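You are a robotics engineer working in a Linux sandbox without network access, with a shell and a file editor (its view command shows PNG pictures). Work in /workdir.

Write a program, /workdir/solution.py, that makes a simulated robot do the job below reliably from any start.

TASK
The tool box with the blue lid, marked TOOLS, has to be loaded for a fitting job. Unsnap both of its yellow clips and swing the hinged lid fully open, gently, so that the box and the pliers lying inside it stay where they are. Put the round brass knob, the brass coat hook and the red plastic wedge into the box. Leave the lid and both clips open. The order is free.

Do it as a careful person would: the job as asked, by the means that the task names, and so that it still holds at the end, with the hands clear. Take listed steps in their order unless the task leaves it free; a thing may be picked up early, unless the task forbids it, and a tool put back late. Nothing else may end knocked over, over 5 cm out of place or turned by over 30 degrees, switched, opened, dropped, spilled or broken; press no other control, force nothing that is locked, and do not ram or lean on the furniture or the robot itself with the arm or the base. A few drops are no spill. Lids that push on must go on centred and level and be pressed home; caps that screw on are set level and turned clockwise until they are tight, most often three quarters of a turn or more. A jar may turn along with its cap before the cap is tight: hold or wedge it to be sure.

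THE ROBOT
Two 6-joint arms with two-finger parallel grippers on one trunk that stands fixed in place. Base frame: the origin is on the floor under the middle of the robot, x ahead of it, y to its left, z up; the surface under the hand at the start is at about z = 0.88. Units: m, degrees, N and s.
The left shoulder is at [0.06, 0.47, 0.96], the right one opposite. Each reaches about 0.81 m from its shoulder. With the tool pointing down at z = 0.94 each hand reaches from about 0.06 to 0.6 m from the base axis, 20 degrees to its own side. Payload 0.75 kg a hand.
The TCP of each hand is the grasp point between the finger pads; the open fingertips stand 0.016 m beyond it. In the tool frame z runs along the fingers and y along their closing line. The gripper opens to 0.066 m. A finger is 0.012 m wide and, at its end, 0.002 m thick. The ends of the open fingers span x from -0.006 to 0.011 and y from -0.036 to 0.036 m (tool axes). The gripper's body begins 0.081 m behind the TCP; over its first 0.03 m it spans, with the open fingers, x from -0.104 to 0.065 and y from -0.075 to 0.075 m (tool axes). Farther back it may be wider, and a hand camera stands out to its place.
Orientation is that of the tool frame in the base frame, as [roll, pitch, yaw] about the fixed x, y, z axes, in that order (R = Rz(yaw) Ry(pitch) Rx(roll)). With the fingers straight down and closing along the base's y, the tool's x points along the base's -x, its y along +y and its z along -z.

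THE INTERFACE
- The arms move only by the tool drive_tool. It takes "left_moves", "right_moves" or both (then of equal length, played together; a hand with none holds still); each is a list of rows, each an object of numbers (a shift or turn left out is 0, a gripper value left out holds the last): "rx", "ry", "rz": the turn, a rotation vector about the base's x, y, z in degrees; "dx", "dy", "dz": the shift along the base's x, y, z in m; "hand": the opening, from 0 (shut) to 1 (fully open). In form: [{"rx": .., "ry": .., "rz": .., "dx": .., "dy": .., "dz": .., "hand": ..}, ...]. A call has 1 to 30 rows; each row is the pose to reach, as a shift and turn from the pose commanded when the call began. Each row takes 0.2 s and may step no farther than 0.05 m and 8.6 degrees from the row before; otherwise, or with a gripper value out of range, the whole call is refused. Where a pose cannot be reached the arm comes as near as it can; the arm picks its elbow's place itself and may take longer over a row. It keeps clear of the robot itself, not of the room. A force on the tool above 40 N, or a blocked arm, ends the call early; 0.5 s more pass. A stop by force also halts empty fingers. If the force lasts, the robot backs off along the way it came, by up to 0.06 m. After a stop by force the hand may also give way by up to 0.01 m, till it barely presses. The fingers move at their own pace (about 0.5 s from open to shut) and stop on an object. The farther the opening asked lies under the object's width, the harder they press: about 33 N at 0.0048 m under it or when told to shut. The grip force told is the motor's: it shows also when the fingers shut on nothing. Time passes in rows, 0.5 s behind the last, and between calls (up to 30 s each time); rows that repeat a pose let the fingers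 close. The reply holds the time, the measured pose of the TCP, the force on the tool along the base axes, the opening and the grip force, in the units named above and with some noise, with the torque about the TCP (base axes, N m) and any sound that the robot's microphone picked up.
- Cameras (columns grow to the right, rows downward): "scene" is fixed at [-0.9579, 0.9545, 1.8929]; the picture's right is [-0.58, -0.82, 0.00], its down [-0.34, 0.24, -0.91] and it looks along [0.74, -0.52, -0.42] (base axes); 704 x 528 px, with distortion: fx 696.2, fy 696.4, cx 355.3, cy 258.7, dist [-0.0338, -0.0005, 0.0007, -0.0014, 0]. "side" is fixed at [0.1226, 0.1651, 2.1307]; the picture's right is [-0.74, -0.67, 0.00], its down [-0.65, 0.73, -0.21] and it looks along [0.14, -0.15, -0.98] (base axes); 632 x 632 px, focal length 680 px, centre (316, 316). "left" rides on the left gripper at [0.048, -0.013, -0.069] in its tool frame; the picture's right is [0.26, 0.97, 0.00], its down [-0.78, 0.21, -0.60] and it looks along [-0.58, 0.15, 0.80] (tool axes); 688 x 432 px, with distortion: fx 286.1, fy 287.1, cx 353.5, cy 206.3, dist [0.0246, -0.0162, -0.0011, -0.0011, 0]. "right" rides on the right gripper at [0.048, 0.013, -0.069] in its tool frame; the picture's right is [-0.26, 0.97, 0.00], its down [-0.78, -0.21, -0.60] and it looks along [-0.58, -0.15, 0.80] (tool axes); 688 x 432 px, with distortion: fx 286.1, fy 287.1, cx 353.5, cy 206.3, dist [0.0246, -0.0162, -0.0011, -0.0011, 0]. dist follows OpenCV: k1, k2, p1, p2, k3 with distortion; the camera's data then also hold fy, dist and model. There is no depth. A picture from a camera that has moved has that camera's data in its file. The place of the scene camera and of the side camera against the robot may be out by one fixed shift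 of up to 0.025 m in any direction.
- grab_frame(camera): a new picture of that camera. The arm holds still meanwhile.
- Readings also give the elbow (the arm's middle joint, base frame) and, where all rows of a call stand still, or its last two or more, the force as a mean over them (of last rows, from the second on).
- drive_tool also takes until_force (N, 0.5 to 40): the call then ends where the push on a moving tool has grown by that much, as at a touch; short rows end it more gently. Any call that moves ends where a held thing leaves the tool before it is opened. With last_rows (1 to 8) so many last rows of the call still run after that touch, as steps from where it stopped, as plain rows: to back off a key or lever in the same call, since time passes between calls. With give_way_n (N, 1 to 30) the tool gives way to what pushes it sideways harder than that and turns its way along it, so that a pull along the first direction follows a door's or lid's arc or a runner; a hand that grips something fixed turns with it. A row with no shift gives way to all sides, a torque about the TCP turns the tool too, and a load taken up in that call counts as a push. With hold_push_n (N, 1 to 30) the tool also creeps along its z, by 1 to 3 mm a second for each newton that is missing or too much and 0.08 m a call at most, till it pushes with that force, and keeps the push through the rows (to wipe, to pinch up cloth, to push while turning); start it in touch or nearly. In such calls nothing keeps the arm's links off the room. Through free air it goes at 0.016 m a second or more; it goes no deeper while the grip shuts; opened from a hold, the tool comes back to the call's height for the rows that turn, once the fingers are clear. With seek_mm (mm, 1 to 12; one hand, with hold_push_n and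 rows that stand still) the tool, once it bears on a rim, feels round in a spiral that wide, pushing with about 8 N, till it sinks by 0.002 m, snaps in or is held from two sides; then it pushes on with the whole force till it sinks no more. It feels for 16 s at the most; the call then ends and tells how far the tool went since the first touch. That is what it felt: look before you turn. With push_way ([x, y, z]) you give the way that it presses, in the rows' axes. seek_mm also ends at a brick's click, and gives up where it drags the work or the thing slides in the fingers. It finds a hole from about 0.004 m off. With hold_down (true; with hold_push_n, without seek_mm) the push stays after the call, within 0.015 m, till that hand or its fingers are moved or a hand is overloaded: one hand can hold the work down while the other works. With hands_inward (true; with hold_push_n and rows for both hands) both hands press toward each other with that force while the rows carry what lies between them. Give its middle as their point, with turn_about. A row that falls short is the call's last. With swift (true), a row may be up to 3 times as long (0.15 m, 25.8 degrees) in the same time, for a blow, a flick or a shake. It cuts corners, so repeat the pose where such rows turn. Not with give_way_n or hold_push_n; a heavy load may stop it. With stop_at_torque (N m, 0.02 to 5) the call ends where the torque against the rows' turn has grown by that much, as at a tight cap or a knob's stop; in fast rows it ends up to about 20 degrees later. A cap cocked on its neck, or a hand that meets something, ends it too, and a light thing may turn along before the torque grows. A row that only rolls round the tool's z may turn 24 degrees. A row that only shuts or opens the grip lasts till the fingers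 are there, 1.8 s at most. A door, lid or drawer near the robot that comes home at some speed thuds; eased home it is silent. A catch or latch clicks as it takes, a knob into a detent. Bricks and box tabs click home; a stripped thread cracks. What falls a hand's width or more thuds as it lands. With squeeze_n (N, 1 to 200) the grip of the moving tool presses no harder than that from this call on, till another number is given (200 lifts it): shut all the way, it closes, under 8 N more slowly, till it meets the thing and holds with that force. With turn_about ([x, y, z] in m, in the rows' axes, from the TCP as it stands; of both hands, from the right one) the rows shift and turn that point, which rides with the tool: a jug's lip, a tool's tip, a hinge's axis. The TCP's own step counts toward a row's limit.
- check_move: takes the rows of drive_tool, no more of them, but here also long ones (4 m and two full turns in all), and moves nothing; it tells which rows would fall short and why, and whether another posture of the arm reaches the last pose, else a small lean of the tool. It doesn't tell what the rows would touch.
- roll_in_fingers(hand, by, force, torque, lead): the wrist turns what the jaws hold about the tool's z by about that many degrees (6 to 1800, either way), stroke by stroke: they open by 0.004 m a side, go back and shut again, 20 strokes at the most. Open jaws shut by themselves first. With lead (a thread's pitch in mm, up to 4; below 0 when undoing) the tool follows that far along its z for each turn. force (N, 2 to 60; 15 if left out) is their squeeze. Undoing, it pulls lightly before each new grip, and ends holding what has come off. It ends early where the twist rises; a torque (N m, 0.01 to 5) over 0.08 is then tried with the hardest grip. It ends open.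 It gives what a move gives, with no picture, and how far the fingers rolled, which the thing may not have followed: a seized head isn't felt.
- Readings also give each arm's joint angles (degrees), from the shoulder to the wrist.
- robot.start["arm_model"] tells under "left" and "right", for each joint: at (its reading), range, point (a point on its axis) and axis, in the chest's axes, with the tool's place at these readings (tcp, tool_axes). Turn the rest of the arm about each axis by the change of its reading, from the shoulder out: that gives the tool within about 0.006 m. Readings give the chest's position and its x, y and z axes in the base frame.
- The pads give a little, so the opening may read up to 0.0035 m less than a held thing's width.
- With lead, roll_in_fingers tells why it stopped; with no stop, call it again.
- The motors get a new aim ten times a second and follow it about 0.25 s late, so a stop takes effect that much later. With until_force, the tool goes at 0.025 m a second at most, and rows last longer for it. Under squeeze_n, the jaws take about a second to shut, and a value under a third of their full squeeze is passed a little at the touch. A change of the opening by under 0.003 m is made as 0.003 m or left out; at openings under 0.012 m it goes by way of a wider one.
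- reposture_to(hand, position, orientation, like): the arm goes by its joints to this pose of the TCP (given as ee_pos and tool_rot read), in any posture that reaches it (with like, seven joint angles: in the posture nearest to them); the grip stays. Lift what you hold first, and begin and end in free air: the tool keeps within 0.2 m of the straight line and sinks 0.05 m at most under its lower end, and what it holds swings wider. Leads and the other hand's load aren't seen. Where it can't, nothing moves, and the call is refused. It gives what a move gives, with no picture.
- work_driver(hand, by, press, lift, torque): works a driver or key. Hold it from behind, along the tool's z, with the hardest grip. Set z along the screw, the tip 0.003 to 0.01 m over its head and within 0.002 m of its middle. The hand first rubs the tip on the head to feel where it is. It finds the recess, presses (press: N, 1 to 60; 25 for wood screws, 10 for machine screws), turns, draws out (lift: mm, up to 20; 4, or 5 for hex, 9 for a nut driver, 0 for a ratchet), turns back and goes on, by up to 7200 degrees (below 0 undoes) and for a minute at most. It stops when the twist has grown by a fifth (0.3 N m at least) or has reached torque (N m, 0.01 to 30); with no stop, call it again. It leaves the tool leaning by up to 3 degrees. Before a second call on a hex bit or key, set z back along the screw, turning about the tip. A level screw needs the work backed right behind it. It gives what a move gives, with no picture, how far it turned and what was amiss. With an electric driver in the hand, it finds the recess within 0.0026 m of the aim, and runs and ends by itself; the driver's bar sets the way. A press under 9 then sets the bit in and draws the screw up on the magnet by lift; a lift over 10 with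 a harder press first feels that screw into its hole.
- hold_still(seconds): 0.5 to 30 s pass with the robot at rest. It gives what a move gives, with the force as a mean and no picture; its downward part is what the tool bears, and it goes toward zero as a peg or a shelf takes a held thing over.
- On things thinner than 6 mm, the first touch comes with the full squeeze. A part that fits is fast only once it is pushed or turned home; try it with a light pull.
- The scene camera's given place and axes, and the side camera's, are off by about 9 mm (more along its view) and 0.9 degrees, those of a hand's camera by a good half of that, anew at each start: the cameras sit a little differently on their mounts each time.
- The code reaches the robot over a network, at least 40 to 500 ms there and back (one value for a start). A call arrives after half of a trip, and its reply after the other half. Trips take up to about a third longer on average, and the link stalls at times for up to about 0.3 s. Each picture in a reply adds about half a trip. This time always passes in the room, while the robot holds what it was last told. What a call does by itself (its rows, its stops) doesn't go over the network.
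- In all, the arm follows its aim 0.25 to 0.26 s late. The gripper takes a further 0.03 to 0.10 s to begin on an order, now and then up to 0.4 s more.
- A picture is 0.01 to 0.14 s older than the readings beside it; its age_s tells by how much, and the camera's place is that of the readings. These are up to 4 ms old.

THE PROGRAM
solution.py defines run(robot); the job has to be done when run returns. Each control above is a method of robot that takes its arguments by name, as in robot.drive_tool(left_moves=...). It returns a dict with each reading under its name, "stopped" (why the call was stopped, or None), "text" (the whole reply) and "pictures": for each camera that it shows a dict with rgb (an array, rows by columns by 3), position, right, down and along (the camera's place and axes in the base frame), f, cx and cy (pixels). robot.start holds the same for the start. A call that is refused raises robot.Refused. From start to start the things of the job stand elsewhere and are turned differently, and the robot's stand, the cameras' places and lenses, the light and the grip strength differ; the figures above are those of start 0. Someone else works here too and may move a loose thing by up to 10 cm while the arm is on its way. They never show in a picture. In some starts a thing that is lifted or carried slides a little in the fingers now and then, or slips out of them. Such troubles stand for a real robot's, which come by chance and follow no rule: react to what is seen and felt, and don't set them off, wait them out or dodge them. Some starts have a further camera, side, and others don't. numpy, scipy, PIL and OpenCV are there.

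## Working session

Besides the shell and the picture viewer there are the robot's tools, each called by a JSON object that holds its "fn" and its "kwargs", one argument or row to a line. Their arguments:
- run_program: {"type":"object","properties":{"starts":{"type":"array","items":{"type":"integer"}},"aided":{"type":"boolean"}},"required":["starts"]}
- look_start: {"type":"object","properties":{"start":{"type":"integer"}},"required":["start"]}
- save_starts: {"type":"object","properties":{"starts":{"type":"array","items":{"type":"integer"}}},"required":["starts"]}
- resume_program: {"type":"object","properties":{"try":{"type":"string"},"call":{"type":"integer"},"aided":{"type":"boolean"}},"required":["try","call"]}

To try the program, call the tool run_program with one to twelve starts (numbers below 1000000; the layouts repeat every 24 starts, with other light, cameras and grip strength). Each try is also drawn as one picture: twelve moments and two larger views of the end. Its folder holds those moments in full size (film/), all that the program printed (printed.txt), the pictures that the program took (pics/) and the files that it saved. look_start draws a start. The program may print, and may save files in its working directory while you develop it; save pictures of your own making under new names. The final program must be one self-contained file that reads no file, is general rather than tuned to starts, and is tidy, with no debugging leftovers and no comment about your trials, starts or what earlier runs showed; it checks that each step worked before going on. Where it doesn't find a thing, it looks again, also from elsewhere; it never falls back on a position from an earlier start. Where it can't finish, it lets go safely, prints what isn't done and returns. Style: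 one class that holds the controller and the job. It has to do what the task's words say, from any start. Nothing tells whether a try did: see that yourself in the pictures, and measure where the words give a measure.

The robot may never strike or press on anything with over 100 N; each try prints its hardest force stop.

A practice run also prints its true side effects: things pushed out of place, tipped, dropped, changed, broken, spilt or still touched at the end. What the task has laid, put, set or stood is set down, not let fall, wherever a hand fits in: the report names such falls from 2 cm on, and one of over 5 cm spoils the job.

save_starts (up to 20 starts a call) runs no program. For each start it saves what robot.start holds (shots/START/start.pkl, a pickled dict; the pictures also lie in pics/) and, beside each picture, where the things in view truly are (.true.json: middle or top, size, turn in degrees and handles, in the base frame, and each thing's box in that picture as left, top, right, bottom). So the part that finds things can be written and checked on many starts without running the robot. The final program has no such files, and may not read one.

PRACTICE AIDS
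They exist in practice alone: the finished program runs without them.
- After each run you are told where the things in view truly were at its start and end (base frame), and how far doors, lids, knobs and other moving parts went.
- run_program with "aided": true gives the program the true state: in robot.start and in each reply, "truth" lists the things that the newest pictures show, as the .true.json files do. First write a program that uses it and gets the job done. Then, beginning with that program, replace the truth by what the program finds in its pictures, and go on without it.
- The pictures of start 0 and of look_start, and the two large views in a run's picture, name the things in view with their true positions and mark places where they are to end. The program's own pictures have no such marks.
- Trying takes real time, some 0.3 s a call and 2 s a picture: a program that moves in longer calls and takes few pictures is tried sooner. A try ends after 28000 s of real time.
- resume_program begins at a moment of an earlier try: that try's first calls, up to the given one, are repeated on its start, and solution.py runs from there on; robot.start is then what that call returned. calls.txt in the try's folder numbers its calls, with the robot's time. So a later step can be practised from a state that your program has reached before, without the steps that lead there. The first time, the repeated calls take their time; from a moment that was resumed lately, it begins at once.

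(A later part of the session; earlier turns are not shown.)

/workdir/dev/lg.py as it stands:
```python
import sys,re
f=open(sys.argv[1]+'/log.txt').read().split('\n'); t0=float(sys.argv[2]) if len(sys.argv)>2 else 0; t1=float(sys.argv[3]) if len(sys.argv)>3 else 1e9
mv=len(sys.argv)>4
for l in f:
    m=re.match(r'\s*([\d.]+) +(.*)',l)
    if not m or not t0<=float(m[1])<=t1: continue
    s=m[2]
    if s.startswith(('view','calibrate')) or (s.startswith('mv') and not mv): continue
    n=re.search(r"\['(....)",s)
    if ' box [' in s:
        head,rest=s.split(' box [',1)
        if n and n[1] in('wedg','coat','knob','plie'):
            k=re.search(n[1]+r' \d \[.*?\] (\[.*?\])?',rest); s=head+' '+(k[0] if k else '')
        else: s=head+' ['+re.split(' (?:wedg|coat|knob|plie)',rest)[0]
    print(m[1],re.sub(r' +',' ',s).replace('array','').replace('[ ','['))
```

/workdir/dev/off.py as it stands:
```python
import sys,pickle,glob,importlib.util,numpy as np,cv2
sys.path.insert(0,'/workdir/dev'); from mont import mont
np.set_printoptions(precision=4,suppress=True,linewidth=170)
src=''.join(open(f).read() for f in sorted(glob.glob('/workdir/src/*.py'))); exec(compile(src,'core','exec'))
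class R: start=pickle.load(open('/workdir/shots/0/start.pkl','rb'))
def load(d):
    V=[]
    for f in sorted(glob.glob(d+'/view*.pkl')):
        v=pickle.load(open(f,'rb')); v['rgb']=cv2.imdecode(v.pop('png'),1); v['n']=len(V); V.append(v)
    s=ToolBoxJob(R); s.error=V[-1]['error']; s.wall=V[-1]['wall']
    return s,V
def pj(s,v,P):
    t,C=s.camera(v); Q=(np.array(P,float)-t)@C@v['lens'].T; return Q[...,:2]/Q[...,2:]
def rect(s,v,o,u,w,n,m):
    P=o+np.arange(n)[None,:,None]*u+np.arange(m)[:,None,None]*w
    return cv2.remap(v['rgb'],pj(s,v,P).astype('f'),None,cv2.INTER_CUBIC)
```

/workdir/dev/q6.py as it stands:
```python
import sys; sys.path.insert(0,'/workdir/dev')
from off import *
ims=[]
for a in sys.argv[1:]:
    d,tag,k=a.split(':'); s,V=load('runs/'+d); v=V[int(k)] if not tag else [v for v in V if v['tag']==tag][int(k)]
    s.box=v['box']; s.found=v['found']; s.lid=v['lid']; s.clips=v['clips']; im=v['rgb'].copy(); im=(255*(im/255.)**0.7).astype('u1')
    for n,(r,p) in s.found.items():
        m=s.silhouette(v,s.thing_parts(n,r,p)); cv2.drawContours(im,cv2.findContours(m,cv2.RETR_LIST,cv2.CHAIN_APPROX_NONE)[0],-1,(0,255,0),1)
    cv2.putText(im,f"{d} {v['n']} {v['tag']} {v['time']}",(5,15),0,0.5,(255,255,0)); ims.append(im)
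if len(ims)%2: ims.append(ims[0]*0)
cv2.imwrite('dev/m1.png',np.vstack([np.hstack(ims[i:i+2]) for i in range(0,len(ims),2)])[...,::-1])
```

{"fn": "run_program", "kwargs": {
  "starts": [1000,2003,31337,77,500015,999998,123456,4242]
}}

```text
start 1000: the program ran to its end; ended at 340 s after 171 calls; force stops 0; side effects: none; picture: runs/020_start1000/film.png
truly, at the start (base frame, m): tool box left latch middle [0.291, -0.018, 1.006], turned to 0.0 degrees (shut 0.0, open 90.0); tool box right latch middle [0.291, -0.258, 1.006], turned to 0.0 degrees (shut 0.0, open 90.0); tool box lid middle [0.408, -0.138, 1.048], turned to -0.0 degrees (shut 0.0, open 100.0); cabinet knob middle [0.268, -0.396, 0.892], turned -60.0 degrees; tool box middle [0.41, -0.138, 0.96], turned -90.0 degrees; coat hook middle [0.452, 0.236, 0.887], turned -51.0 degrees; levelling wedge middle [0.536, -0.571, 0.887], turned -173.0 degrees; screw cup middle [0.37, 0.422, 0.92], turned -90.0 degrees; parts cup middle [0.37, -0.61, 0.92], turned -90.0 degrees; small wire connector drawer middle [0.667, 0.428, 1.202], slid to 0.0 (shut 0.0, open 0.111); tiny wire connector drawer middle [0.667, 0.524, 1.202], slid to 0.0 (shut 0.0, open 0.111); large angle bracket drawer middle [0.667, -0.432, 1.1], slid to 0.0 (shut 0.0, open 0.111); small metric fluted dowel drawer middle [0.667, 0.428, 1.1], slid to 0.0 (shut 0.0, open 0.111); tiny metric fluted dowel drawer middle [0.667, 0.524, 1.1], slid to 0.0 (shut 0.0, open 0.111); small metric wire connector drawer middle [0.667, -0.528, 1.1], slid to 0.0 (shut 0.0, open 0.111); small door bumper drawer middle [0.667, 0.428, 1.268], slid to -0.0 (shut 0.0, open 0.111)
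truly, at the end (base frame, m): tool box left latch middle [0.292, -0.014, 1.0], turned to 90.0 degrees (shut 0.0, open 90.0); tool box right latch middle [0.294, -0.266, 1.0], turned to 90.0 degrees (shut 0.0, open 90.0); tool box lid middle [0.542, -0.138, 1.143], turned to 100.0 degrees (shut 0.0, open 100.0); cabinet knob middle [0.419, -0.267, 0.897], turned 156.0 degrees; tool box middle [0.412, -0.139, 0.96], turned -90.0 degrees; coat hook middle [0.456, -0.018, 0.892], turned 136.0 degrees; levelling wedge middle [0.387, -0.007, 0.892], turned -45.0 degrees; pliers middle [0.404, -0.14, 0.893], turned -90.0 degrees; screw cup middle [0.37, 0.422, 0.92], turned -90.0 degrees; parts cup middle [0.37, -0.61, 0.92], turned -90.0 degrees; small wire connector drawer middle [0.667, 0.428, 1.202], slid to 0.0 (shut 0.0, open 0.111); small metric fluted dowel drawer middle [0.667, 0.428, 1.1], slid to 0.0 (shut 0.0, open 0.111); tiny wire connector drawer middle [0.667, 0.524, 1.202], slid to 0.0 (shut 0.0, open 0.111); tiny metric fluted dowel drawer middle [0.667, 0.524, 1.1], slid to 0.0 (shut 0.0, open 0.111); large angle bracket drawer middle [0.667, -0.432, 1.1], slid to 0.0 (shut 0.0, open 0.111); small metric wire connector drawer middle [0.667, -0.528, 1.1], slid to 0.0 (shut 0.0, open 0.111)
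truly, parts that move: tool box left latch turns from 0 (shut) to 90 (open) degrees: 0 at the start, 0 to 90 on the way, 90 at the end; tool box right latch turns from 0 (shut) to 90 (open) degrees: 0 at the start, 0 to 90 on the way, 90 at the end; tool box lid turns from 0 (shut) to 100 (open) degrees: -0 at the start, -0 to 100 on the way, 100 at the end; small wire connector drawer slides from 0 (shut) to 111 (open) mm: 0 at the start, 0 to 0 on the way, 0 at the end; tiny wire connector drawer slides from 0 (shut) to 111 (open) mm: 0 at the start, 0 to 0 on the way, 0 at the end; large angle bracket drawer slides from 0 (shut) to 111 (open) mm: 0 at the start, 0 to 0 on the way, 0 at the end; small metric fluted dowel drawer slides from 0 (shut) to 111 (open) mm: 0 at the start, 0 to 0 on the way, 0 at the end; tiny metric fluted dowel drawer slides from 0 (shut) to 111 (open) mm: 0 at the start, 0 to 0 on the way, 0 at the end
The box is open and loaded.

start 2003: the program ran to its end; ended at 316 s after 161 calls; force stops 0; side effects: none; picture: runs/020_start2003/film.png
truly, at the start (base frame, m): tool box left latch middle [0.291, 0.021, 1.006], turned to 0.0 degrees (shut 0.0, open 90.0); tool box right latch middle [0.291, -0.219, 1.006], turned to 0.0 degrees (shut 0.0, open 90.0); tool box lid middle [0.408, -0.099, 1.048], turned to -0.0 degrees (shut 0.0, open 100.0); cabinet knob middle [0.281, -0.378, 0.892], turned -134.0 degrees; tool box middle [0.41, -0.099, 0.96], turned -90.0 degrees; coat hook middle [0.323, 0.25, 0.887], turned 140.0 degrees; levelling wedge middle [0.338, -0.505, 0.887], turned 7.0 degrees; screw cup middle [0.37, 0.461, 0.92], turned -90.0 degrees; parts cup middle [0.37, -0.61, 0.92], turned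 -90.0 degrees; small wire connector drawer middle [0.667, 0.428, 1.202], slid to 0.0 (shut 0.0, open 0.111); small metric fluted dowel drawer middle [0.667, 0.428, 1.1], slid to 0.0 (shut 0.0, open 0.111); tiny wire connector drawer middle [0.667, 0.524, 1.202], slid to 0.0 (shut 0.0, open 0.111); large angle bracket drawer middle [0.667, -0.432, 1.1], slid to 0.0 (shut 0.0, open 0.111); tiny metric fluted dowel drawer middle [0.667, 0.524, 1.1], slid to 0.0 (shut 0.0, open 0.111); small metric wire connector drawer middle [0.667, -0.528, 1.1], slid to 0.0 (shut 0.0, open 0.111); small door bumper drawer middle [0.667, 0.428, 1.268], slid to -0.0 (shut 0.0, open 0.111)
truly, at the end (base frame, m): tool box left latch middle [0.292, 0.026, 1.0], turned to 90.0 degrees (shut 0.0, open 90.0); tool box right latch middle [0.293, -0.227, 1.0], turned to 90.0 degrees (shut 0.0, open 90.0); tool box lid middle [0.542, -0.099, 1.143], turned to 100.0 degrees (shut 0.0, open 100.0); cabinet knob middle [0.396, 0.036, 0.897], turned -116.0 degrees; tool box middle [0.412, -0.1, 0.96], turned -90.0 degrees; coat hook middle [0.445, 0.039, 0.892], turned 136.0 degrees; levelling wedge middle [0.457, -0.227, 0.892], turned -53.0 degrees; pliers middle [0.404, -0.101, 0.893], turned -90.0 degrees; screw cup middle [0.37, 0.461, 0.92], turned -90.0 degrees; parts cup middle [0.37, -0.61, 0.92], turned -90.0 degrees; large angle bracket drawer middle [0.667, -0.432, 1.1], slid to 0.0 (shut 0.0, open 0.111); small metric wire connector drawer middle [0.667, -0.528, 1.1], slid to 0.0 (shut 0.0, open 0.111); small wire connector drawer middle [0.667, 0.428, 1.202], slid to 0.0 (shut 0.0, open 0.111); tiny wire connector drawer middle [0.667, 0.524, 1.202], slid to 0.0 (shut 0.0, open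 0.111); small metric fluted dowel drawer middle [0.667, 0.428, 1.1], slid to 0.0 (shut 0.0, open 0.111); tiny metric fluted dowel drawer middle [0.667, 0.524, 1.1], slid to 0.0 (shut 0.0, open 0.111)
truly, parts that move: tool box left latch turns from 0 (shut) to 90 (open) degrees: 0 at the start, 0 to 90 on the way, 90 at the end; tool box right latch turns from 0 (shut) to 90 (open) degrees: 0 at the start, 0 to 90 on the way, 90 at the end; tool box lid turns from 0 (shut) to 100 (open) degrees: -0 at the start, -0 to 100 on the way, 100 at the end; small wire connector drawer slides from 0 (shut) to 111 (open) mm: 0 at the start, 0 to 0 on the way, 0 at the end; small metric fluted dowel drawer slides from 0 (shut) to 111 (open) mm: 0 at the start, 0 to 0 on the way, 0 at the end; tiny wire connector drawer slides from 0 (shut) to 111 (open) mm: 0 at the start, 0 to 0 on the way, 0 at the end; large angle bracket drawer slides from 0 (shut) to 111 (open) mm: 0 at the start, 0 to 0 on the way, 0 at the end; tiny metric fluted dowel drawer slides from 0 (shut) to 111 (open) mm: 0 at the start, 0 to 0 on the way, 0 at the end
The box is open and loaded.

start 31337: the program ran to its end; ended at 378 s after 162 calls; force stops 0; side effects: none; picture: runs/020_start31337/film.png
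truly, at the start (base frame, m): tool box left latch middle [0.291, 0.076, 1.006], turned to 0.0 degrees (shut 0.0, open 90.0); tool box right latch middle [0.291, -0.164, 1.006], turned to 0.0 degrees (shut 0.0, open 90.0); tool box lid middle [0.408, -0.044, 1.048], turned to -0.0 degrees (shut 0.0, open 100.0); cabinet knob middle [0.266, -0.274, 0.892], turned 96.0 degrees; tool box middle [0.41, -0.044, 0.96], turned -90.0 degrees; coat hook middle [0.301, 0.364, 0.887], turned 77.0 degrees; levelling wedge middle [0.515, -0.476, 0.887], turned -25.0 degrees; screw cup middle [0.37, 0.516, 0.92], turned -90.0 degrees; parts cup middle [0.37, -0.56, 0.92], turned -90.0 degrees; large angle bracket middle [0.635, -0.365, 1.102], turned 9.0 degrees; small wire connector drawer middle [0.667, 0.478, 1.202], slid to 0.0 (shut 0.0, open 0.111); small metric wire connector drawer middle [0.667, -0.478, 1.1], slid to 0.0 (shut 0.0, open 0.111); small metric fluted dowel drawer middle [0.667, 0.478, 1.1], slid to 0.0 (shut 0.0, open 0.111); medium wire connector drawer middle [0.667, 0.382, 1.202], slid to 0.0 (shut 0.0, open 0.111); medium metric fluted dowel drawer middle [0.667, 0.382, 1.1], slid to -0.0 (shut 0.0, open 0.111); large angle bracket drawer middle [0.667, -0.382, 1.1], slid to 0.0 (shut 0.0, open 0.111)
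truly, at the end (base frame, m): tool box left latch middle [0.293, 0.079, 1.0], turned to 90.0 degrees (shut 0.0, open 90.0); tool box right latch middle [0.295, -0.173, 1.0], turned to 90.0 degrees (shut 0.0, open 90.0); tool box lid middle [0.543, -0.045, 1.143], turned to 100.0 degrees (shut 0.0, open 100.0); cabinet knob middle [0.434, -0.176, 0.897], turned -50.0 degrees; tool box middle [0.413, -0.046, 0.96], turned -90.0 degrees; coat hook middle [0.428, 0.088, 0.892], turned 86.0 degrees; levelling wedge middle [0.372, -0.176, 0.892], turned -130.0 degrees; pliers middle [0.405, -0.047, 0.893], turned -89.0 degrees; screw cup middle [0.37, 0.516, 0.92], turned -90.0 degrees; parts cup middle [0.37, -0.56, 0.92], turned -90.0 degrees; large angle bracket middle [0.635, -0.365, 1.102], turned 9.0 degrees; small metric wire connector drawer middle [0.667, -0.478, 1.1], slid to 0.0 (shut 0.0, open 0.111); small wire connector drawer middle [0.667, 0.478, 1.202], slid to 0.0 (shut 0.0, open 0.111); small metric fluted dowel drawer middle [0.667, 0.478, 1.1], slid to 0.0 (shut 0.0, open 0.111); large angle bracket drawer middle [0.667, -0.382, 1.1], slid to 0.0 (shut 0.0, open 0.111); small angle bracket middle [0.617, -0.266, 1.098], turned -86.0 degrees
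truly, parts that move: tool box left latch turns from 0 (shut) to 90 (open) degrees: 0 at the start, 0 to 90 on the way, 90 at the end; tool box right latch turns from 0 (shut) to 90 (open) degrees: 0 at the start, 0 to 90 on the way, 90 at the end; tool box lid turns from 0 (shut) to 100 (open) degrees: -0 at the start, -0 to 100 on the way, 100 at the end; small wire connector drawer slides from 0 (shut) to 111 (open) mm: 0 at the start, 0 to 0 on the way, 0 at the end; small metric wire connector drawer slides from 0 (shut) to 111 (open) mm: 0 at the start, 0 to 0 on the way, 0 at the end; small metric fluted dowel drawer slides from 0 (shut) to 111 (open) mm: 0 at the start, 0 to 0 on the way, 0 at the end; medium wire connector drawer slides from 0 (shut) to 111 (open) mm: 0 at the start, 0 to 0 on the way, 0 at the end; medium metric fluted dowel drawer slides from 0 (shut) to 111 (open) mm: -0 at the start, -0 to -0 on the way, -0 at the end
The box is open and loaded.

start 77: the program ran to its end; ended at 367 s after 178 calls; force stops 0; side effects: none; picture: runs/020_start77/film.png
truly, at the start (base frame, m): tool box left latch middle [0.291, -0.007, 1.006], turned to 0.0 degrees (shut 0.0, open 90.0); tool box right latch middle [0.291, -0.247, 1.006], turned to 0.0 degrees (shut 0.0, open 90.0); tool box lid middle [0.408, -0.127, 1.048], turned to -0.0 degrees (shut 0.0, open 100.0); cabinet knob middle [0.287, -0.415, 0.892], turned 50.0 degrees; tool box middle [0.41, -0.127, 0.96], turned -90.0 degrees; coat hook middle [0.275, 0.213, 0.887], turned 83.0 degrees; levelling wedge middle [0.547, -0.481, 0.887], turned -84.0 degrees; screw cup middle [0.37, 0.433, 0.92], turned -90.0 degrees; parts cup middle [0.37, -0.61, 0.92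], turned -90.0 degrees; large angle bracket middle [0.635, -0.415, 1.102], turned 9.0 degrees; large angle bracket middle [0.633, -0.451, 1.102], turned -172.0 degrees; small wire connector drawer middle [0.667, 0.428, 1.202], slid to 0.0 (shut 0.0, open 0.111); tiny wire connector drawer middle [0.667, 0.524, 1.202], slid to 0.0 (shut 0.0, open 0.111); small metric fluted dowel drawer middle [0.667, 0.428, 1.1], slid to 0.0 (shut 0.0, open 0.111); large angle bracket drawer middle [0.667, -0.432, 1.1], slid to 0.0 (shut 0.0, open 0.111); tiny metric fluted dowel drawer middle [0.667, 0.524, 1.1], slid to 0.0 (shut 0.0, open 0.111)
truly, at the end (base frame, m): tool box left latch middle [0.292, -0.006, 1.0], turned to 90.0 degrees (shut 0.0, open 90.0); tool box right latch middle [0.296, -0.259, 1.0], turned to 90.0 degrees (shut 0.0, open 90.0); tool box lid middle [0.543, -0.129, 1.143], turned to 100.0 degrees (shut 0.0, open 100.0); cabinet knob middle [0.435, -0.25, 0.897], turned -98.0 degrees; tool box middle [0.413, -0.131, 0.96], turned -89.0 degrees; coat hook middle [0.411, 0.013, 0.892], turned 91.0 degrees; levelling wedge middle [0.378, -0.255, 0.892], turned 115.0 degrees; pliers middle [0.405, -0.132, 0.893], turned -89.0 degrees; screw cup middle [0.37, 0.433, 0.92], turned -90.0 degrees; parts cup middle [0.37, -0.61, 0.92], turned -90.0 degrees; large angle bracket middle [0.635, -0.415, 1.102], turned 9.0 degrees; large angle bracket middle [0.633, -0.451, 1.102], turned -172.0 degrees; large angle bracket drawer middle [0.667, -0.432, 1.1], slid to 0.0 (shut 0.0, open 0.111); small metric wire connector drawer middle [0.667, -0.528, 1.1], slid to 0.0 (shut 0.0, open 0.111); small wire connector drawer middle [0.667, 0.428, 1.202], slid to 0.0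 (shut 0.0, open 0.111); tiny wire connector drawer middle [0.667, 0.524, 1.202], slid to 0.0 (shut 0.0, open 0.111)
truly, parts that move: tool box left latch turns from 0 (shut) to 90 (open) degrees: 0 at the start, 0 to 90 on the way, 90 at the end; tool box right latch turns from 0 (shut) to 90 (open) degrees: 0 at the start, 0 to 90 on the way, 90 at the end; tool box lid turns from 0 (shut) to 100 (open) degrees: -0 at the start, -0 to 100 on the way, 100 at the end; small wire connector drawer slides from 0 (shut) to 111 (open) mm: 0 at the start, 0 to 0 on the way, 0 at the end; tiny wire connector drawer slides from 0 (shut) to 111 (open) mm: 0 at the start, 0 to 0 on the way, 0 at the end; small metric fluted dowel drawer slides from 0 (shut) to 111 (open) mm: 0 at the start, 0 to 0 on the way, 0 at the end; large angle bracket drawer slides from 0 (shut) to 111 (open) mm: 0 at the start, 0 to 0 on the way, 0 at the end; tiny metric fluted dowel drawer slides from 0 (shut) to 111 (open) mm: 0 at the start, 0 to 0 on the way, 0 at the end
The box is open and loaded.

start 500015: the program ran to its end; ended at 308 s after 157 calls; force stops 0; side effects: none; picture: runs/020_start500015/film.png
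truly, at the start (base frame, m): tool box left latch middle [0.291, 0.203, 1.006], turned to 0.0 degrees (shut 0.0, open 90.0); tool box right latch middle [0.291, -0.037, 1.006], turned to 0.0 degrees (shut 0.0, open 90.0); tool box lid middle [0.408, 0.083, 1.048], turned to -0.0 degrees (shut 0.0, open 100.0); cabinet knob middle [0.326, -0.223, 0.892], turned 89.0 degrees; tool box middle [0.41, 0.083, 0.96], turned -90.0 degrees; coat hook middle [0.313, 0.414, 0.887], turned 87.0 degrees; levelling wedge middle [0.455, -0.371, 0.887], turned 87.0 degrees; parts cup middle [0.37, -0.51, 0.92], turned -90.0 degrees; screw cup middle [0.37, 0.643, 0.92], turned -90.0 degrees; medium loose tenon middle [0.636, 0.41, 1.025], turned -176.0 degrees; medium wire connector drawer middle [0.667, 0.432, 1.202], slid to 0.0 (shut 0.0, open 0.111); small metric wire connector drawer middle [0.667, -0.428, 1.1], slid to 0.0 (shut 0.0, open 0.111); medium metric fluted dowel drawer middle [0.667, 0.432, 1.1], slid to -0.0 (shut 0.0, open 0.111); small wire connector drawer middle [0.667, 0.528, 1.202], slid to 0.0 (shut 0.0, open 0.111); large metric wire connector drawer middle [0.667, -0.524, 1.1], slid to 0.0 (shut 0.0, open 0.111); small metric fluted dowel drawer middle [0.667, 0.528, 1.1], slid to 0.0 (shut 0.0, open 0.111)
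truly, at the end (base frame, m): tool box left latch middle [0.292, 0.21, 1.0], turned to 90.0 degrees (shut 0.0, open 90.0); tool box right latch middle [0.292, -0.042, 1.0], turned to 90.0 degrees (shut 0.0, open 90.0); tool box lid middle [0.541, 0.084, 1.143], turned to 100.0 degrees (shut 0.0, open 100.0); cabinet knob middle [0.378, 0.043, 0.897], turned 81.0 degrees; tool box middle [0.411, 0.084, 0.96], turned -90.0 degrees; coat hook middle [0.381, -0.061, 0.892], turned 60.0 degrees; levelling wedge middle [0.422, 0.01, 0.907], turned -118.0 degrees; parts cup middle [0.37, -0.51, 0.92], turned -90.0 degrees; screw cup middle [0.37, 0.643, 0.92], turned -90.0 degrees; medium loose tenon middle [0.636, 0.41, 1.025], turned -176.0 degrees; medium wire connector drawer middle [0.667, 0.432, 1.202], slid to 0.0 (shut 0.0, open 0.111); medium metric fluted dowel drawer middle [0.667, 0.432, 1.1], slid to -0.0 (shut 0.0, open 0.111); small wire connector drawer middle [0.667, 0.528, 1.202], slid to 0.0 (shut 0.0, open 0.111); small metric fluted dowel drawer middle [0.667, 0.528, 1.1], slid to 0.0 (shut 0.0, open 0.111); large metric wire connector drawer middle [0.667, -0.524, 1.1], slid to 0.0 (shut 0.0, open 0.111); small metric wire connector drawer middle [0.667, -0.428, 1.1], slid to 0.0 (shut 0.0, open 0.111)
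truly, parts that move: tool box left latch turns from 0 (shut) to 90 (open) degrees: 0 at the start, 0 to 90 on the way, 90 at the end; tool box right latch turns from 0 (shut) to 90 (open) degrees: 0 at the start, 0 to 90 on the way, 90 at the end; tool box lid turns from 0 (shut) to 100 (open) degrees: -0 at the start, -0 to 100 on the way, 100 at the end; medium wire connector drawer slides from 0 (shut) to 111 (open) mm: 0 at the start, 0 to 0 on the way, 0 at the end; small metric wire connector drawer slides from 0 (shut) to 111 (open) mm: 0 at the start, 0 to 0 on the way, 0 at the end; medium metric fluted dowel drawer slides from 0 (shut) to 111 (open) mm: -0 at the start, -0 to -0 on the way, -0 at the end; small wire connector drawer slides from 0 (shut) to 111 (open) mm: 0 at the start, 0 to 0 on the way, 0 at the end; large metric wire connector drawer slides from 0 (shut) to 111 (open) mm: 0 at the start, 0 to 0 on the way, 0 at the end
The box is open and loaded.

start 999998: the program ran to its end; ended at 287 s after 158 calls; force stops 0; side effects: none; picture: runs/020_start999998/film.png
truly, at the start (base frame, m): tool box left latch middle [0.291, 0.059, 1.006], turned to 0.0 degrees (shut 0.0, open 90.0); tool box right latch middle [0.291, -0.181, 1.006], turned to 0.0 degrees (shut 0.0, open 90.0); tool box lid middle [0.408, -0.061, 1.048], turned to -0.0 degrees (shut 0.0, open 100.0); cabinet knob middle [0.327, -0.348, 0.892], turned 36.0 degrees; tool box middle [0.41, -0.061, 0.96], turned -90.0 degrees; coat hook middle [0.416, 0.363, 0.887], turned 57.0 degrees; levelling wedge middle [0.426, -0.391, 0.887], turned 136.0 degrees; screw cup middle [0.37, 0.499, 0.92], turned -90.0 degrees; parts cup middle [0.37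, -0.56, 0.92], turned -90.0 degrees; large angle bracket middle [0.635, -0.365, 1.102], turned 9.0 degrees; small wire connector drawer middle [0.667, 0.478, 1.202], slid to 0.0 (shut 0.0, open 0.111); small metric wire connector drawer middle [0.667, -0.478, 1.1], slid to 0.0 (shut 0.0, open 0.111); small metric fluted dowel drawer middle [0.667, 0.478, 1.1], slid to 0.0 (shut 0.0, open 0.111); medium wire connector drawer middle [0.667, 0.382, 1.202], slid to 0.0 (shut 0.0, open 0.111); large angle bracket drawer middle [0.667, -0.382, 1.1], slid to 0.0 (shut 0.0, open 0.111); medium metric fluted dowel drawer middle [0.667, 0.382, 1.1], slid to -0.0 (shut 0.0, open 0.111)
truly, at the end (base frame, m): tool box left latch middle [0.291, 0.064, 1.0], turned to 90.0 degrees (shut 0.0, open 90.0); tool box right latch middle [0.292, -0.188, 1.0], turned to 90.0 degrees (shut 0.0, open 90.0); tool box lid middle [0.541, -0.061, 1.143], turned to 100.0 degrees (shut 0.0, open 100.0); cabinet knob middle [0.383, 0.063, 0.897], turned 39.0 degrees; tool box middle [0.41, -0.061, 0.96], turned -90.0 degrees; coat hook middle [0.455, 0.071, 0.892], turned 53.0 degrees; levelling wedge middle [0.373, -0.197, 0.892], turned -136.0 degrees; pliers middle [0.403, -0.062, 0.893], turned -90.0 degrees; screw cup middle [0.37, 0.499, 0.92], turned -90.0 degrees; parts cup middle [0.37, -0.56, 0.92], turned -90.0 degrees; large angle bracket middle [0.635, -0.365, 1.102], turned 9.0 degrees; small metric wire connector drawer middle [0.667, -0.478, 1.1], slid to 0.0 (shut 0.0, open 0.111); large angle bracket drawer middle [0.667, -0.382, 1.1], slid to 0.0 (shut 0.0, open 0.111); small wire connector drawer middle [0.667, 0.478, 1.202], slid to 0.0 (shut 0.0, open 0.111); small angle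 bracket middle [0.617, -0.266, 1.098], turned -86.0 degrees; small metric fluted dowel drawer middle [0.667, 0.478, 1.1], slid to 0.0 (shut 0.0, open 0.111)
truly, parts that move: tool box left latch turns from 0 (shut) to 90 (open) degrees: 0 at the start, 0 to 90 on the way, 90 at the end; tool box right latch turns from 0 (shut) to 90 (open) degrees: 0 at the start, 0 to 90 on the way, 90 at the end; tool box lid turns from 0 (shut) to 100 (open) degrees: -0 at the start, -0 to 100 on the way, 100 at the end; small wire connector drawer slides from 0 (shut) to 111 (open) mm: 0 at the start, 0 to 0 on the way, 0 at the end; small metric wire connector drawer slides from 0 (shut) to 111 (open) mm: 0 at the start, 0 to 0 on the way, 0 at the end; small metric fluted dowel drawer slides from 0 (shut) to 111 (open) mm: 0 at the start, 0 to 0 on the way, 0 at the end; medium wire connector drawer slides from 0 (shut) to 111 (open) mm: 0 at the start, 0 to 0 on the way, 0 at the end; large angle bracket drawer slides from 0 (shut) to 111 (open) mm: 0 at the start, 0 to 0 on the way, 0 at the end
The box is open and loaded.

start 123456: the program ran to its end; ended at 288 s after 154 calls; force stops 0; side effects: none; picture: runs/020_start123456/film.png
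truly, at the start (base frame, m): tool box left latch middle [0.291, 0.23, 1.006], turned to 0.0 degrees (shut 0.0, open 90.0); tool box right latch middle [0.291, -0.01, 1.006], turned to 0.0 degrees (shut 0.0, open 90.0); tool box lid middle [0.408, 0.11, 1.048], turned to -0.0 degrees (shut 0.0, open 100.0); cabinet knob middle [0.388, -0.169, 0.892], turned -65.0 degrees; tool box middle [0.41, 0.11, 0.96], turned -90.0 degrees; coat hook middle [0.38, 0.414, 0.887], turned -33.0 degrees; levelling wedge middle [0.348, -0.329, 0.887], turned 41.0 degrees; parts cup middle [0.37, -0.51, 0.92], turned -90.0 degrees; screw cup middle [0.37, 0.67, 0.92], turned -90.0 degrees; large angle bracket middle [0.635, -0.315, 1.102], turned 9.0 degrees; medium wire connector drawer middle [0.667, 0.432, 1.202], slid to 0.0 (shut 0.0, open 0.111); small metric wire connector drawer middle [0.667, -0.428, 1.1], slid to 0.0 (shut 0.0, open 0.111); medium metric fluted dowel drawer middle [0.667, 0.432, 1.1], slid to -0.0 (shut 0.0, open 0.111); small wire connector drawer middle [0.667, 0.528, 1.202], slid to 0.0 (shut 0.0, open 0.111); large metric wire connector drawer middle [0.667, -0.524, 1.1], slid to 0.0 (shut 0.0, open 0.111); small metric fluted dowel drawer middle [0.667, 0.528, 1.1], slid to 0.0 (shut 0.0, open 0.111)
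truly, at the end (base frame, m): tool box left latch middle [0.293, 0.239, 1.0], turned to 90.0 degrees (shut 0.0, open 90.0); tool box right latch middle [0.292, -0.013, 1.0], turned to 90.0 degrees (shut 0.0, open 90.0); tool box lid middle [0.542, 0.112, 1.143], turned to 100.0 degrees (shut 0.0, open 100.0); cabinet knob middle [0.47, 0.087, 0.897], turned -95.0 degrees; tool box middle [0.411, 0.112, 0.96], turned -90.0 degrees; coat hook middle [0.405, 0.245, 0.892], turned 90.0 degrees; levelling wedge middle [0.46, 0.011, 0.892], turned 88.0 degrees; pliers middle [0.404, 0.111, 0.893], turned -90.0 degrees; parts cup middle [0.37, -0.51, 0.92], turned -90.0 degrees; screw cup middle [0.37, 0.67, 0.92], turned -90.0 degrees; medium wire connector drawer middle [0.667, 0.432, 1.202], slid to 0.0 (shut 0.0, open 0.111); medium metric fluted dowel drawer middle [0.667, 0.432, 1.1], slid to -0.0 (shut 0.0, open 0.111); small wire connector drawer middle [0.667, 0.528, 1.202], slid to 0.0 (shut 0.0, open 0.111); small metric fluted dowel drawer middle [0.667, 0.528, 1.1], slid to 0.0 (shut 0.0, open 0.111); large angle bracket middle [0.635, -0.315, 1.102], turned 9.0 degrees; medium door bumper drawer middle [0.667, 0.432, 1.268], slid to 0.0 (shut 0.0, open 0.111)
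truly, parts that move: tool box left latch turns from 0 (shut) to 90 (open) degrees: 0 at the start, 0 to 90 on the way, 90 at the end; tool box right latch turns from 0 (shut) to 90 (open) degrees: 0 at the start, 0 to 90 on the way, 90 at the end; tool box lid turns from 0 (shut) to 100 (open) degrees: -0 at the start, -0 to 100 on the way, 100 at the end; medium wire connector drawer slides from 0 (shut) to 111 (open) mm: 0 at the start, 0 to 0 on the way, 0 at the end; small metric wire connector drawer slides from 0 (shut) to 111 (open) mm: 0 at the start, 0 to 0 on the way, 0 at the end; medium metric fluted dowel drawer slides from 0 (shut) to 111 (open) mm: -0 at the start, -0 to -0 on the way, -0 at the end; small wire connector drawer slides from 0 (shut) to 111 (open) mm: 0 at the start, 0 to 0 on the way, 0 at the end; large metric wire connector drawer slides from 0 (shut) to 111 (open) mm: 0 at the start, 0 to 0 on the way, 0 at the end
The box is open and loaded.

start 4242: the program ran to its end; ended at 311 s after 156 calls; force stops 0; side effects: none; picture: runs/020_start4242/film.png
truly, at the start (base frame, m): tool box left latch middle [0.291, 0.032, 1.006], turned to 0.0 degrees (shut 0.0, open 90.0); tool box right latch middle [0.291, -0.208, 1.006], turned to 0.0 degrees (shut 0.0, open 90.0); tool box lid middle [0.408, -0.088, 1.048], turned to -0.0 degrees (shut 0.0, open 100.0); cabinet knob middle [0.325, -0.373, 0.892], turned -68.0 degrees; tool box middle [0.41, -0.088, 0.96], turned -90.0 degrees; coat hook middle [0.32, 0.307, 0.887], turned 55.0 degrees; levelling wedge middle [0.325, -0.49, 0.887], turned 114.0 degrees; screw cup middle [0.37, 0.472, 0.92], turned -90.0 degrees; parts cup middle [0.37, -0.61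, 0.92], turned -90.0 degrees; small wire connector drawer middle [0.667, 0.428, 1.202], slid to 0.0 (shut 0.0, open 0.111); large angle bracket drawer middle [0.667, -0.432, 1.1], slid to 0.0 (shut 0.0, open 0.111); tiny wire connector drawer middle [0.667, 0.524, 1.202], slid to 0.0 (shut 0.0, open 0.111); small metric fluted dowel drawer middle [0.667, 0.428, 1.1], slid to 0.0 (shut 0.0, open 0.111); small metric wire connector drawer middle [0.667, -0.528, 1.1], slid to 0.0 (shut 0.0, open 0.111); tiny metric fluted dowel drawer middle [0.667, 0.524, 1.1], slid to 0.0 (shut 0.0, open 0.111); small door bumper drawer middle [0.667, 0.428, 1.268], slid to -0.0 (shut 0.0, open 0.111)
truly, at the end (base frame, m): tool box left latch middle [0.291, 0.038, 1.0], turned to 90.0 degrees (shut 0.0, open 90.0); tool box right latch middle [0.292, -0.214, 1.0], turned to 90.0 degrees (shut 0.0, open 90.0); tool box lid middle [0.54, -0.088, 1.143], turned to 99.7 degrees (shut 0.0, open 100.0); cabinet knob middle [0.417, -0.216, 0.897], turned 163.0 degrees; tool box middle [0.41, -0.088, 0.96], turned -90.0 degrees; coat hook middle [0.464, 0.031, 0.892], turned 58.0 degrees; levelling wedge middle [0.384, 0.043, 0.892], turned -146.0 degrees; pliers middle [0.403, -0.089, 0.893], turned -90.0 degrees; screw cup middle [0.37, 0.472, 0.92], turned -90.0 degrees; parts cup middle [0.37, -0.61, 0.92], turned -90.0 degrees; large angle bracket drawer middle [0.667, -0.432, 1.1], slid to 0.0 (shut 0.0, open 0.111); small metric wire connector drawer middle [0.667, -0.528, 1.1], slid to 0.0 (shut 0.0, open 0.111); small wire connector drawer middle [0.667, 0.428, 1.202], slid to 0.0 (shut 0.0, open 0.111); tiny wire connector drawer middle [0.667, 0.524, 1.202], slid to 0.0 (shut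 0.0, open 0.111); small metric fluted dowel drawer middle [0.667, 0.428, 1.1], slid to 0.0 (shut 0.0, open 0.111); tiny metric fluted dowel drawer middle [0.667, 0.524, 1.1], slid to 0.0 (shut 0.0, open 0.111)
truly, parts that move: tool box left latch turns from 0 (shut) to 90 (open) degrees: 0 at the start, 0 to 90 on the way, 90 at the end; tool box right latch turns from 0 (shut) to 90 (open) degrees: 0 at the start, 0 to 90 on the way, 90 at the end; tool box lid turns from 0 (shut) to 100 (open) degrees: -0 at the start, -0 to 99.7 on the way, 99.7 at the end; small wire connector drawer slides from 0 (shut) to 111 (open) mm: 0 at the start, 0 to 0 on the way, 0 at the end; large angle bracket drawer slides from 0 (shut) to 111 (open) mm: 0 at the start, 0 to 0 on the way, 0 at the end; tiny wire connector drawer slides from 0 (shut) to 111 (open) mm: 0 at the start, 0 to 0 on the way, 0 at the end; small metric fluted dowel drawer slides from 0 (shut) to 111 (open) mm: 0 at the start, 0 to 0 on the way, 0 at the end; small metric wire connector drawer slides from 0 (shut) to 111 (open) mm: 0 at the start, 0 to 0 on the way, 0 at the end
The box is open and loaded.
```

```bash
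cd /workdir; python3 dev/lg.py runs/020_start500015 125 9000 | grep -vE "track.*True" | cut -c1-150; python3 dev/q6.py 020_start500015:track:-1 020_start500015:track:2 020_start500015::29 020_start500015:track:5
```

```text
151.4 inspect_lid ['left'] [0.406 0.089 0.021] ang [89, 90, 101] []
151.4 open_lid [] [0.406 0.089 0.021] ang [89, 90, 101] []
155.9 recognise ['pliers'] 0 ('pliers', 0, 0.73, 7558) 
155.9 locate ['pliers'] plie 0 [0.403 0.162] 
163.7 recognise ['wedge'] 0 ('wedge', 0, 0.91, 10463) 
163.7 locate ['wedge'] wedg 0 [0.457 -0.364] 
163.7 landing ['wedge'] price 0.14 right hold 0.10 tilt -15 w 0.042 [0.415 0.027 0.906] 6.8s
163.7 landing ['wedge'] price 0.14 right hold 0.10 tilt -15 w 0.042 [0.419 0.021 0.905] 6.3s
189.7 take ['wedge'] wedg 0 [0.457 -0.362] 
208.9 put_in ['wedge'] True wedg 0 [0.42 0.018] 
208.9 stow ['wedge'] wedg 0 [0.42 0.018] 
212.0 recognise ['knob'] 0 ('knob', 0, 0.92, 1917) 
212.0 locate ['knob'] knob 0 [0.326 -0.218] 
212.0 landing ['knob'] price 0.49 right hold 0.12 tilt -20 w 0.018 [0.377 0.043 0.918] 6.2s
212.0 landing ['knob'] price 0.71 right hold 0.12 tilt 20 w 0.018 [0.458 -0.029 0.92 ] 5.5s
236.0 take ['knob'] knob 0 [0.327 -0.219] 
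254.1 put_in ['knob'] True knob 0 [0.377 0.047] 
254.1 stow ['knob'] knob 0 [0.377 0.047] 
261.6 recognise ['coat hook'] 0 ('coat hook', 0, 0.87, 2765) 
261.6 locate ['coat hook'] coat 0 [0.302 0.416] 
261.6 landing ['coat hook'] price 0.79 left hold 0.23 tilt -40 w 0.045 [0.379 -0.055 0.906] 6.0s
261.6 landing ['coat hook'] price 0.84 left hold 0.23 tilt -40 w 0.045 [0.382 -0.056 0.906] 6.1s
283.6 take ['coat hook'] coat 0 [0.303 0.419] 
302.8 put_in ['coat hook'] True coat 0 [0.375 -0.056] 
302.8 stow ['coat hook'] coat 0 [0.375 -0.056] 
308.1 END [0.406 0.089 0.021] ang [89, 90, 101] []
```

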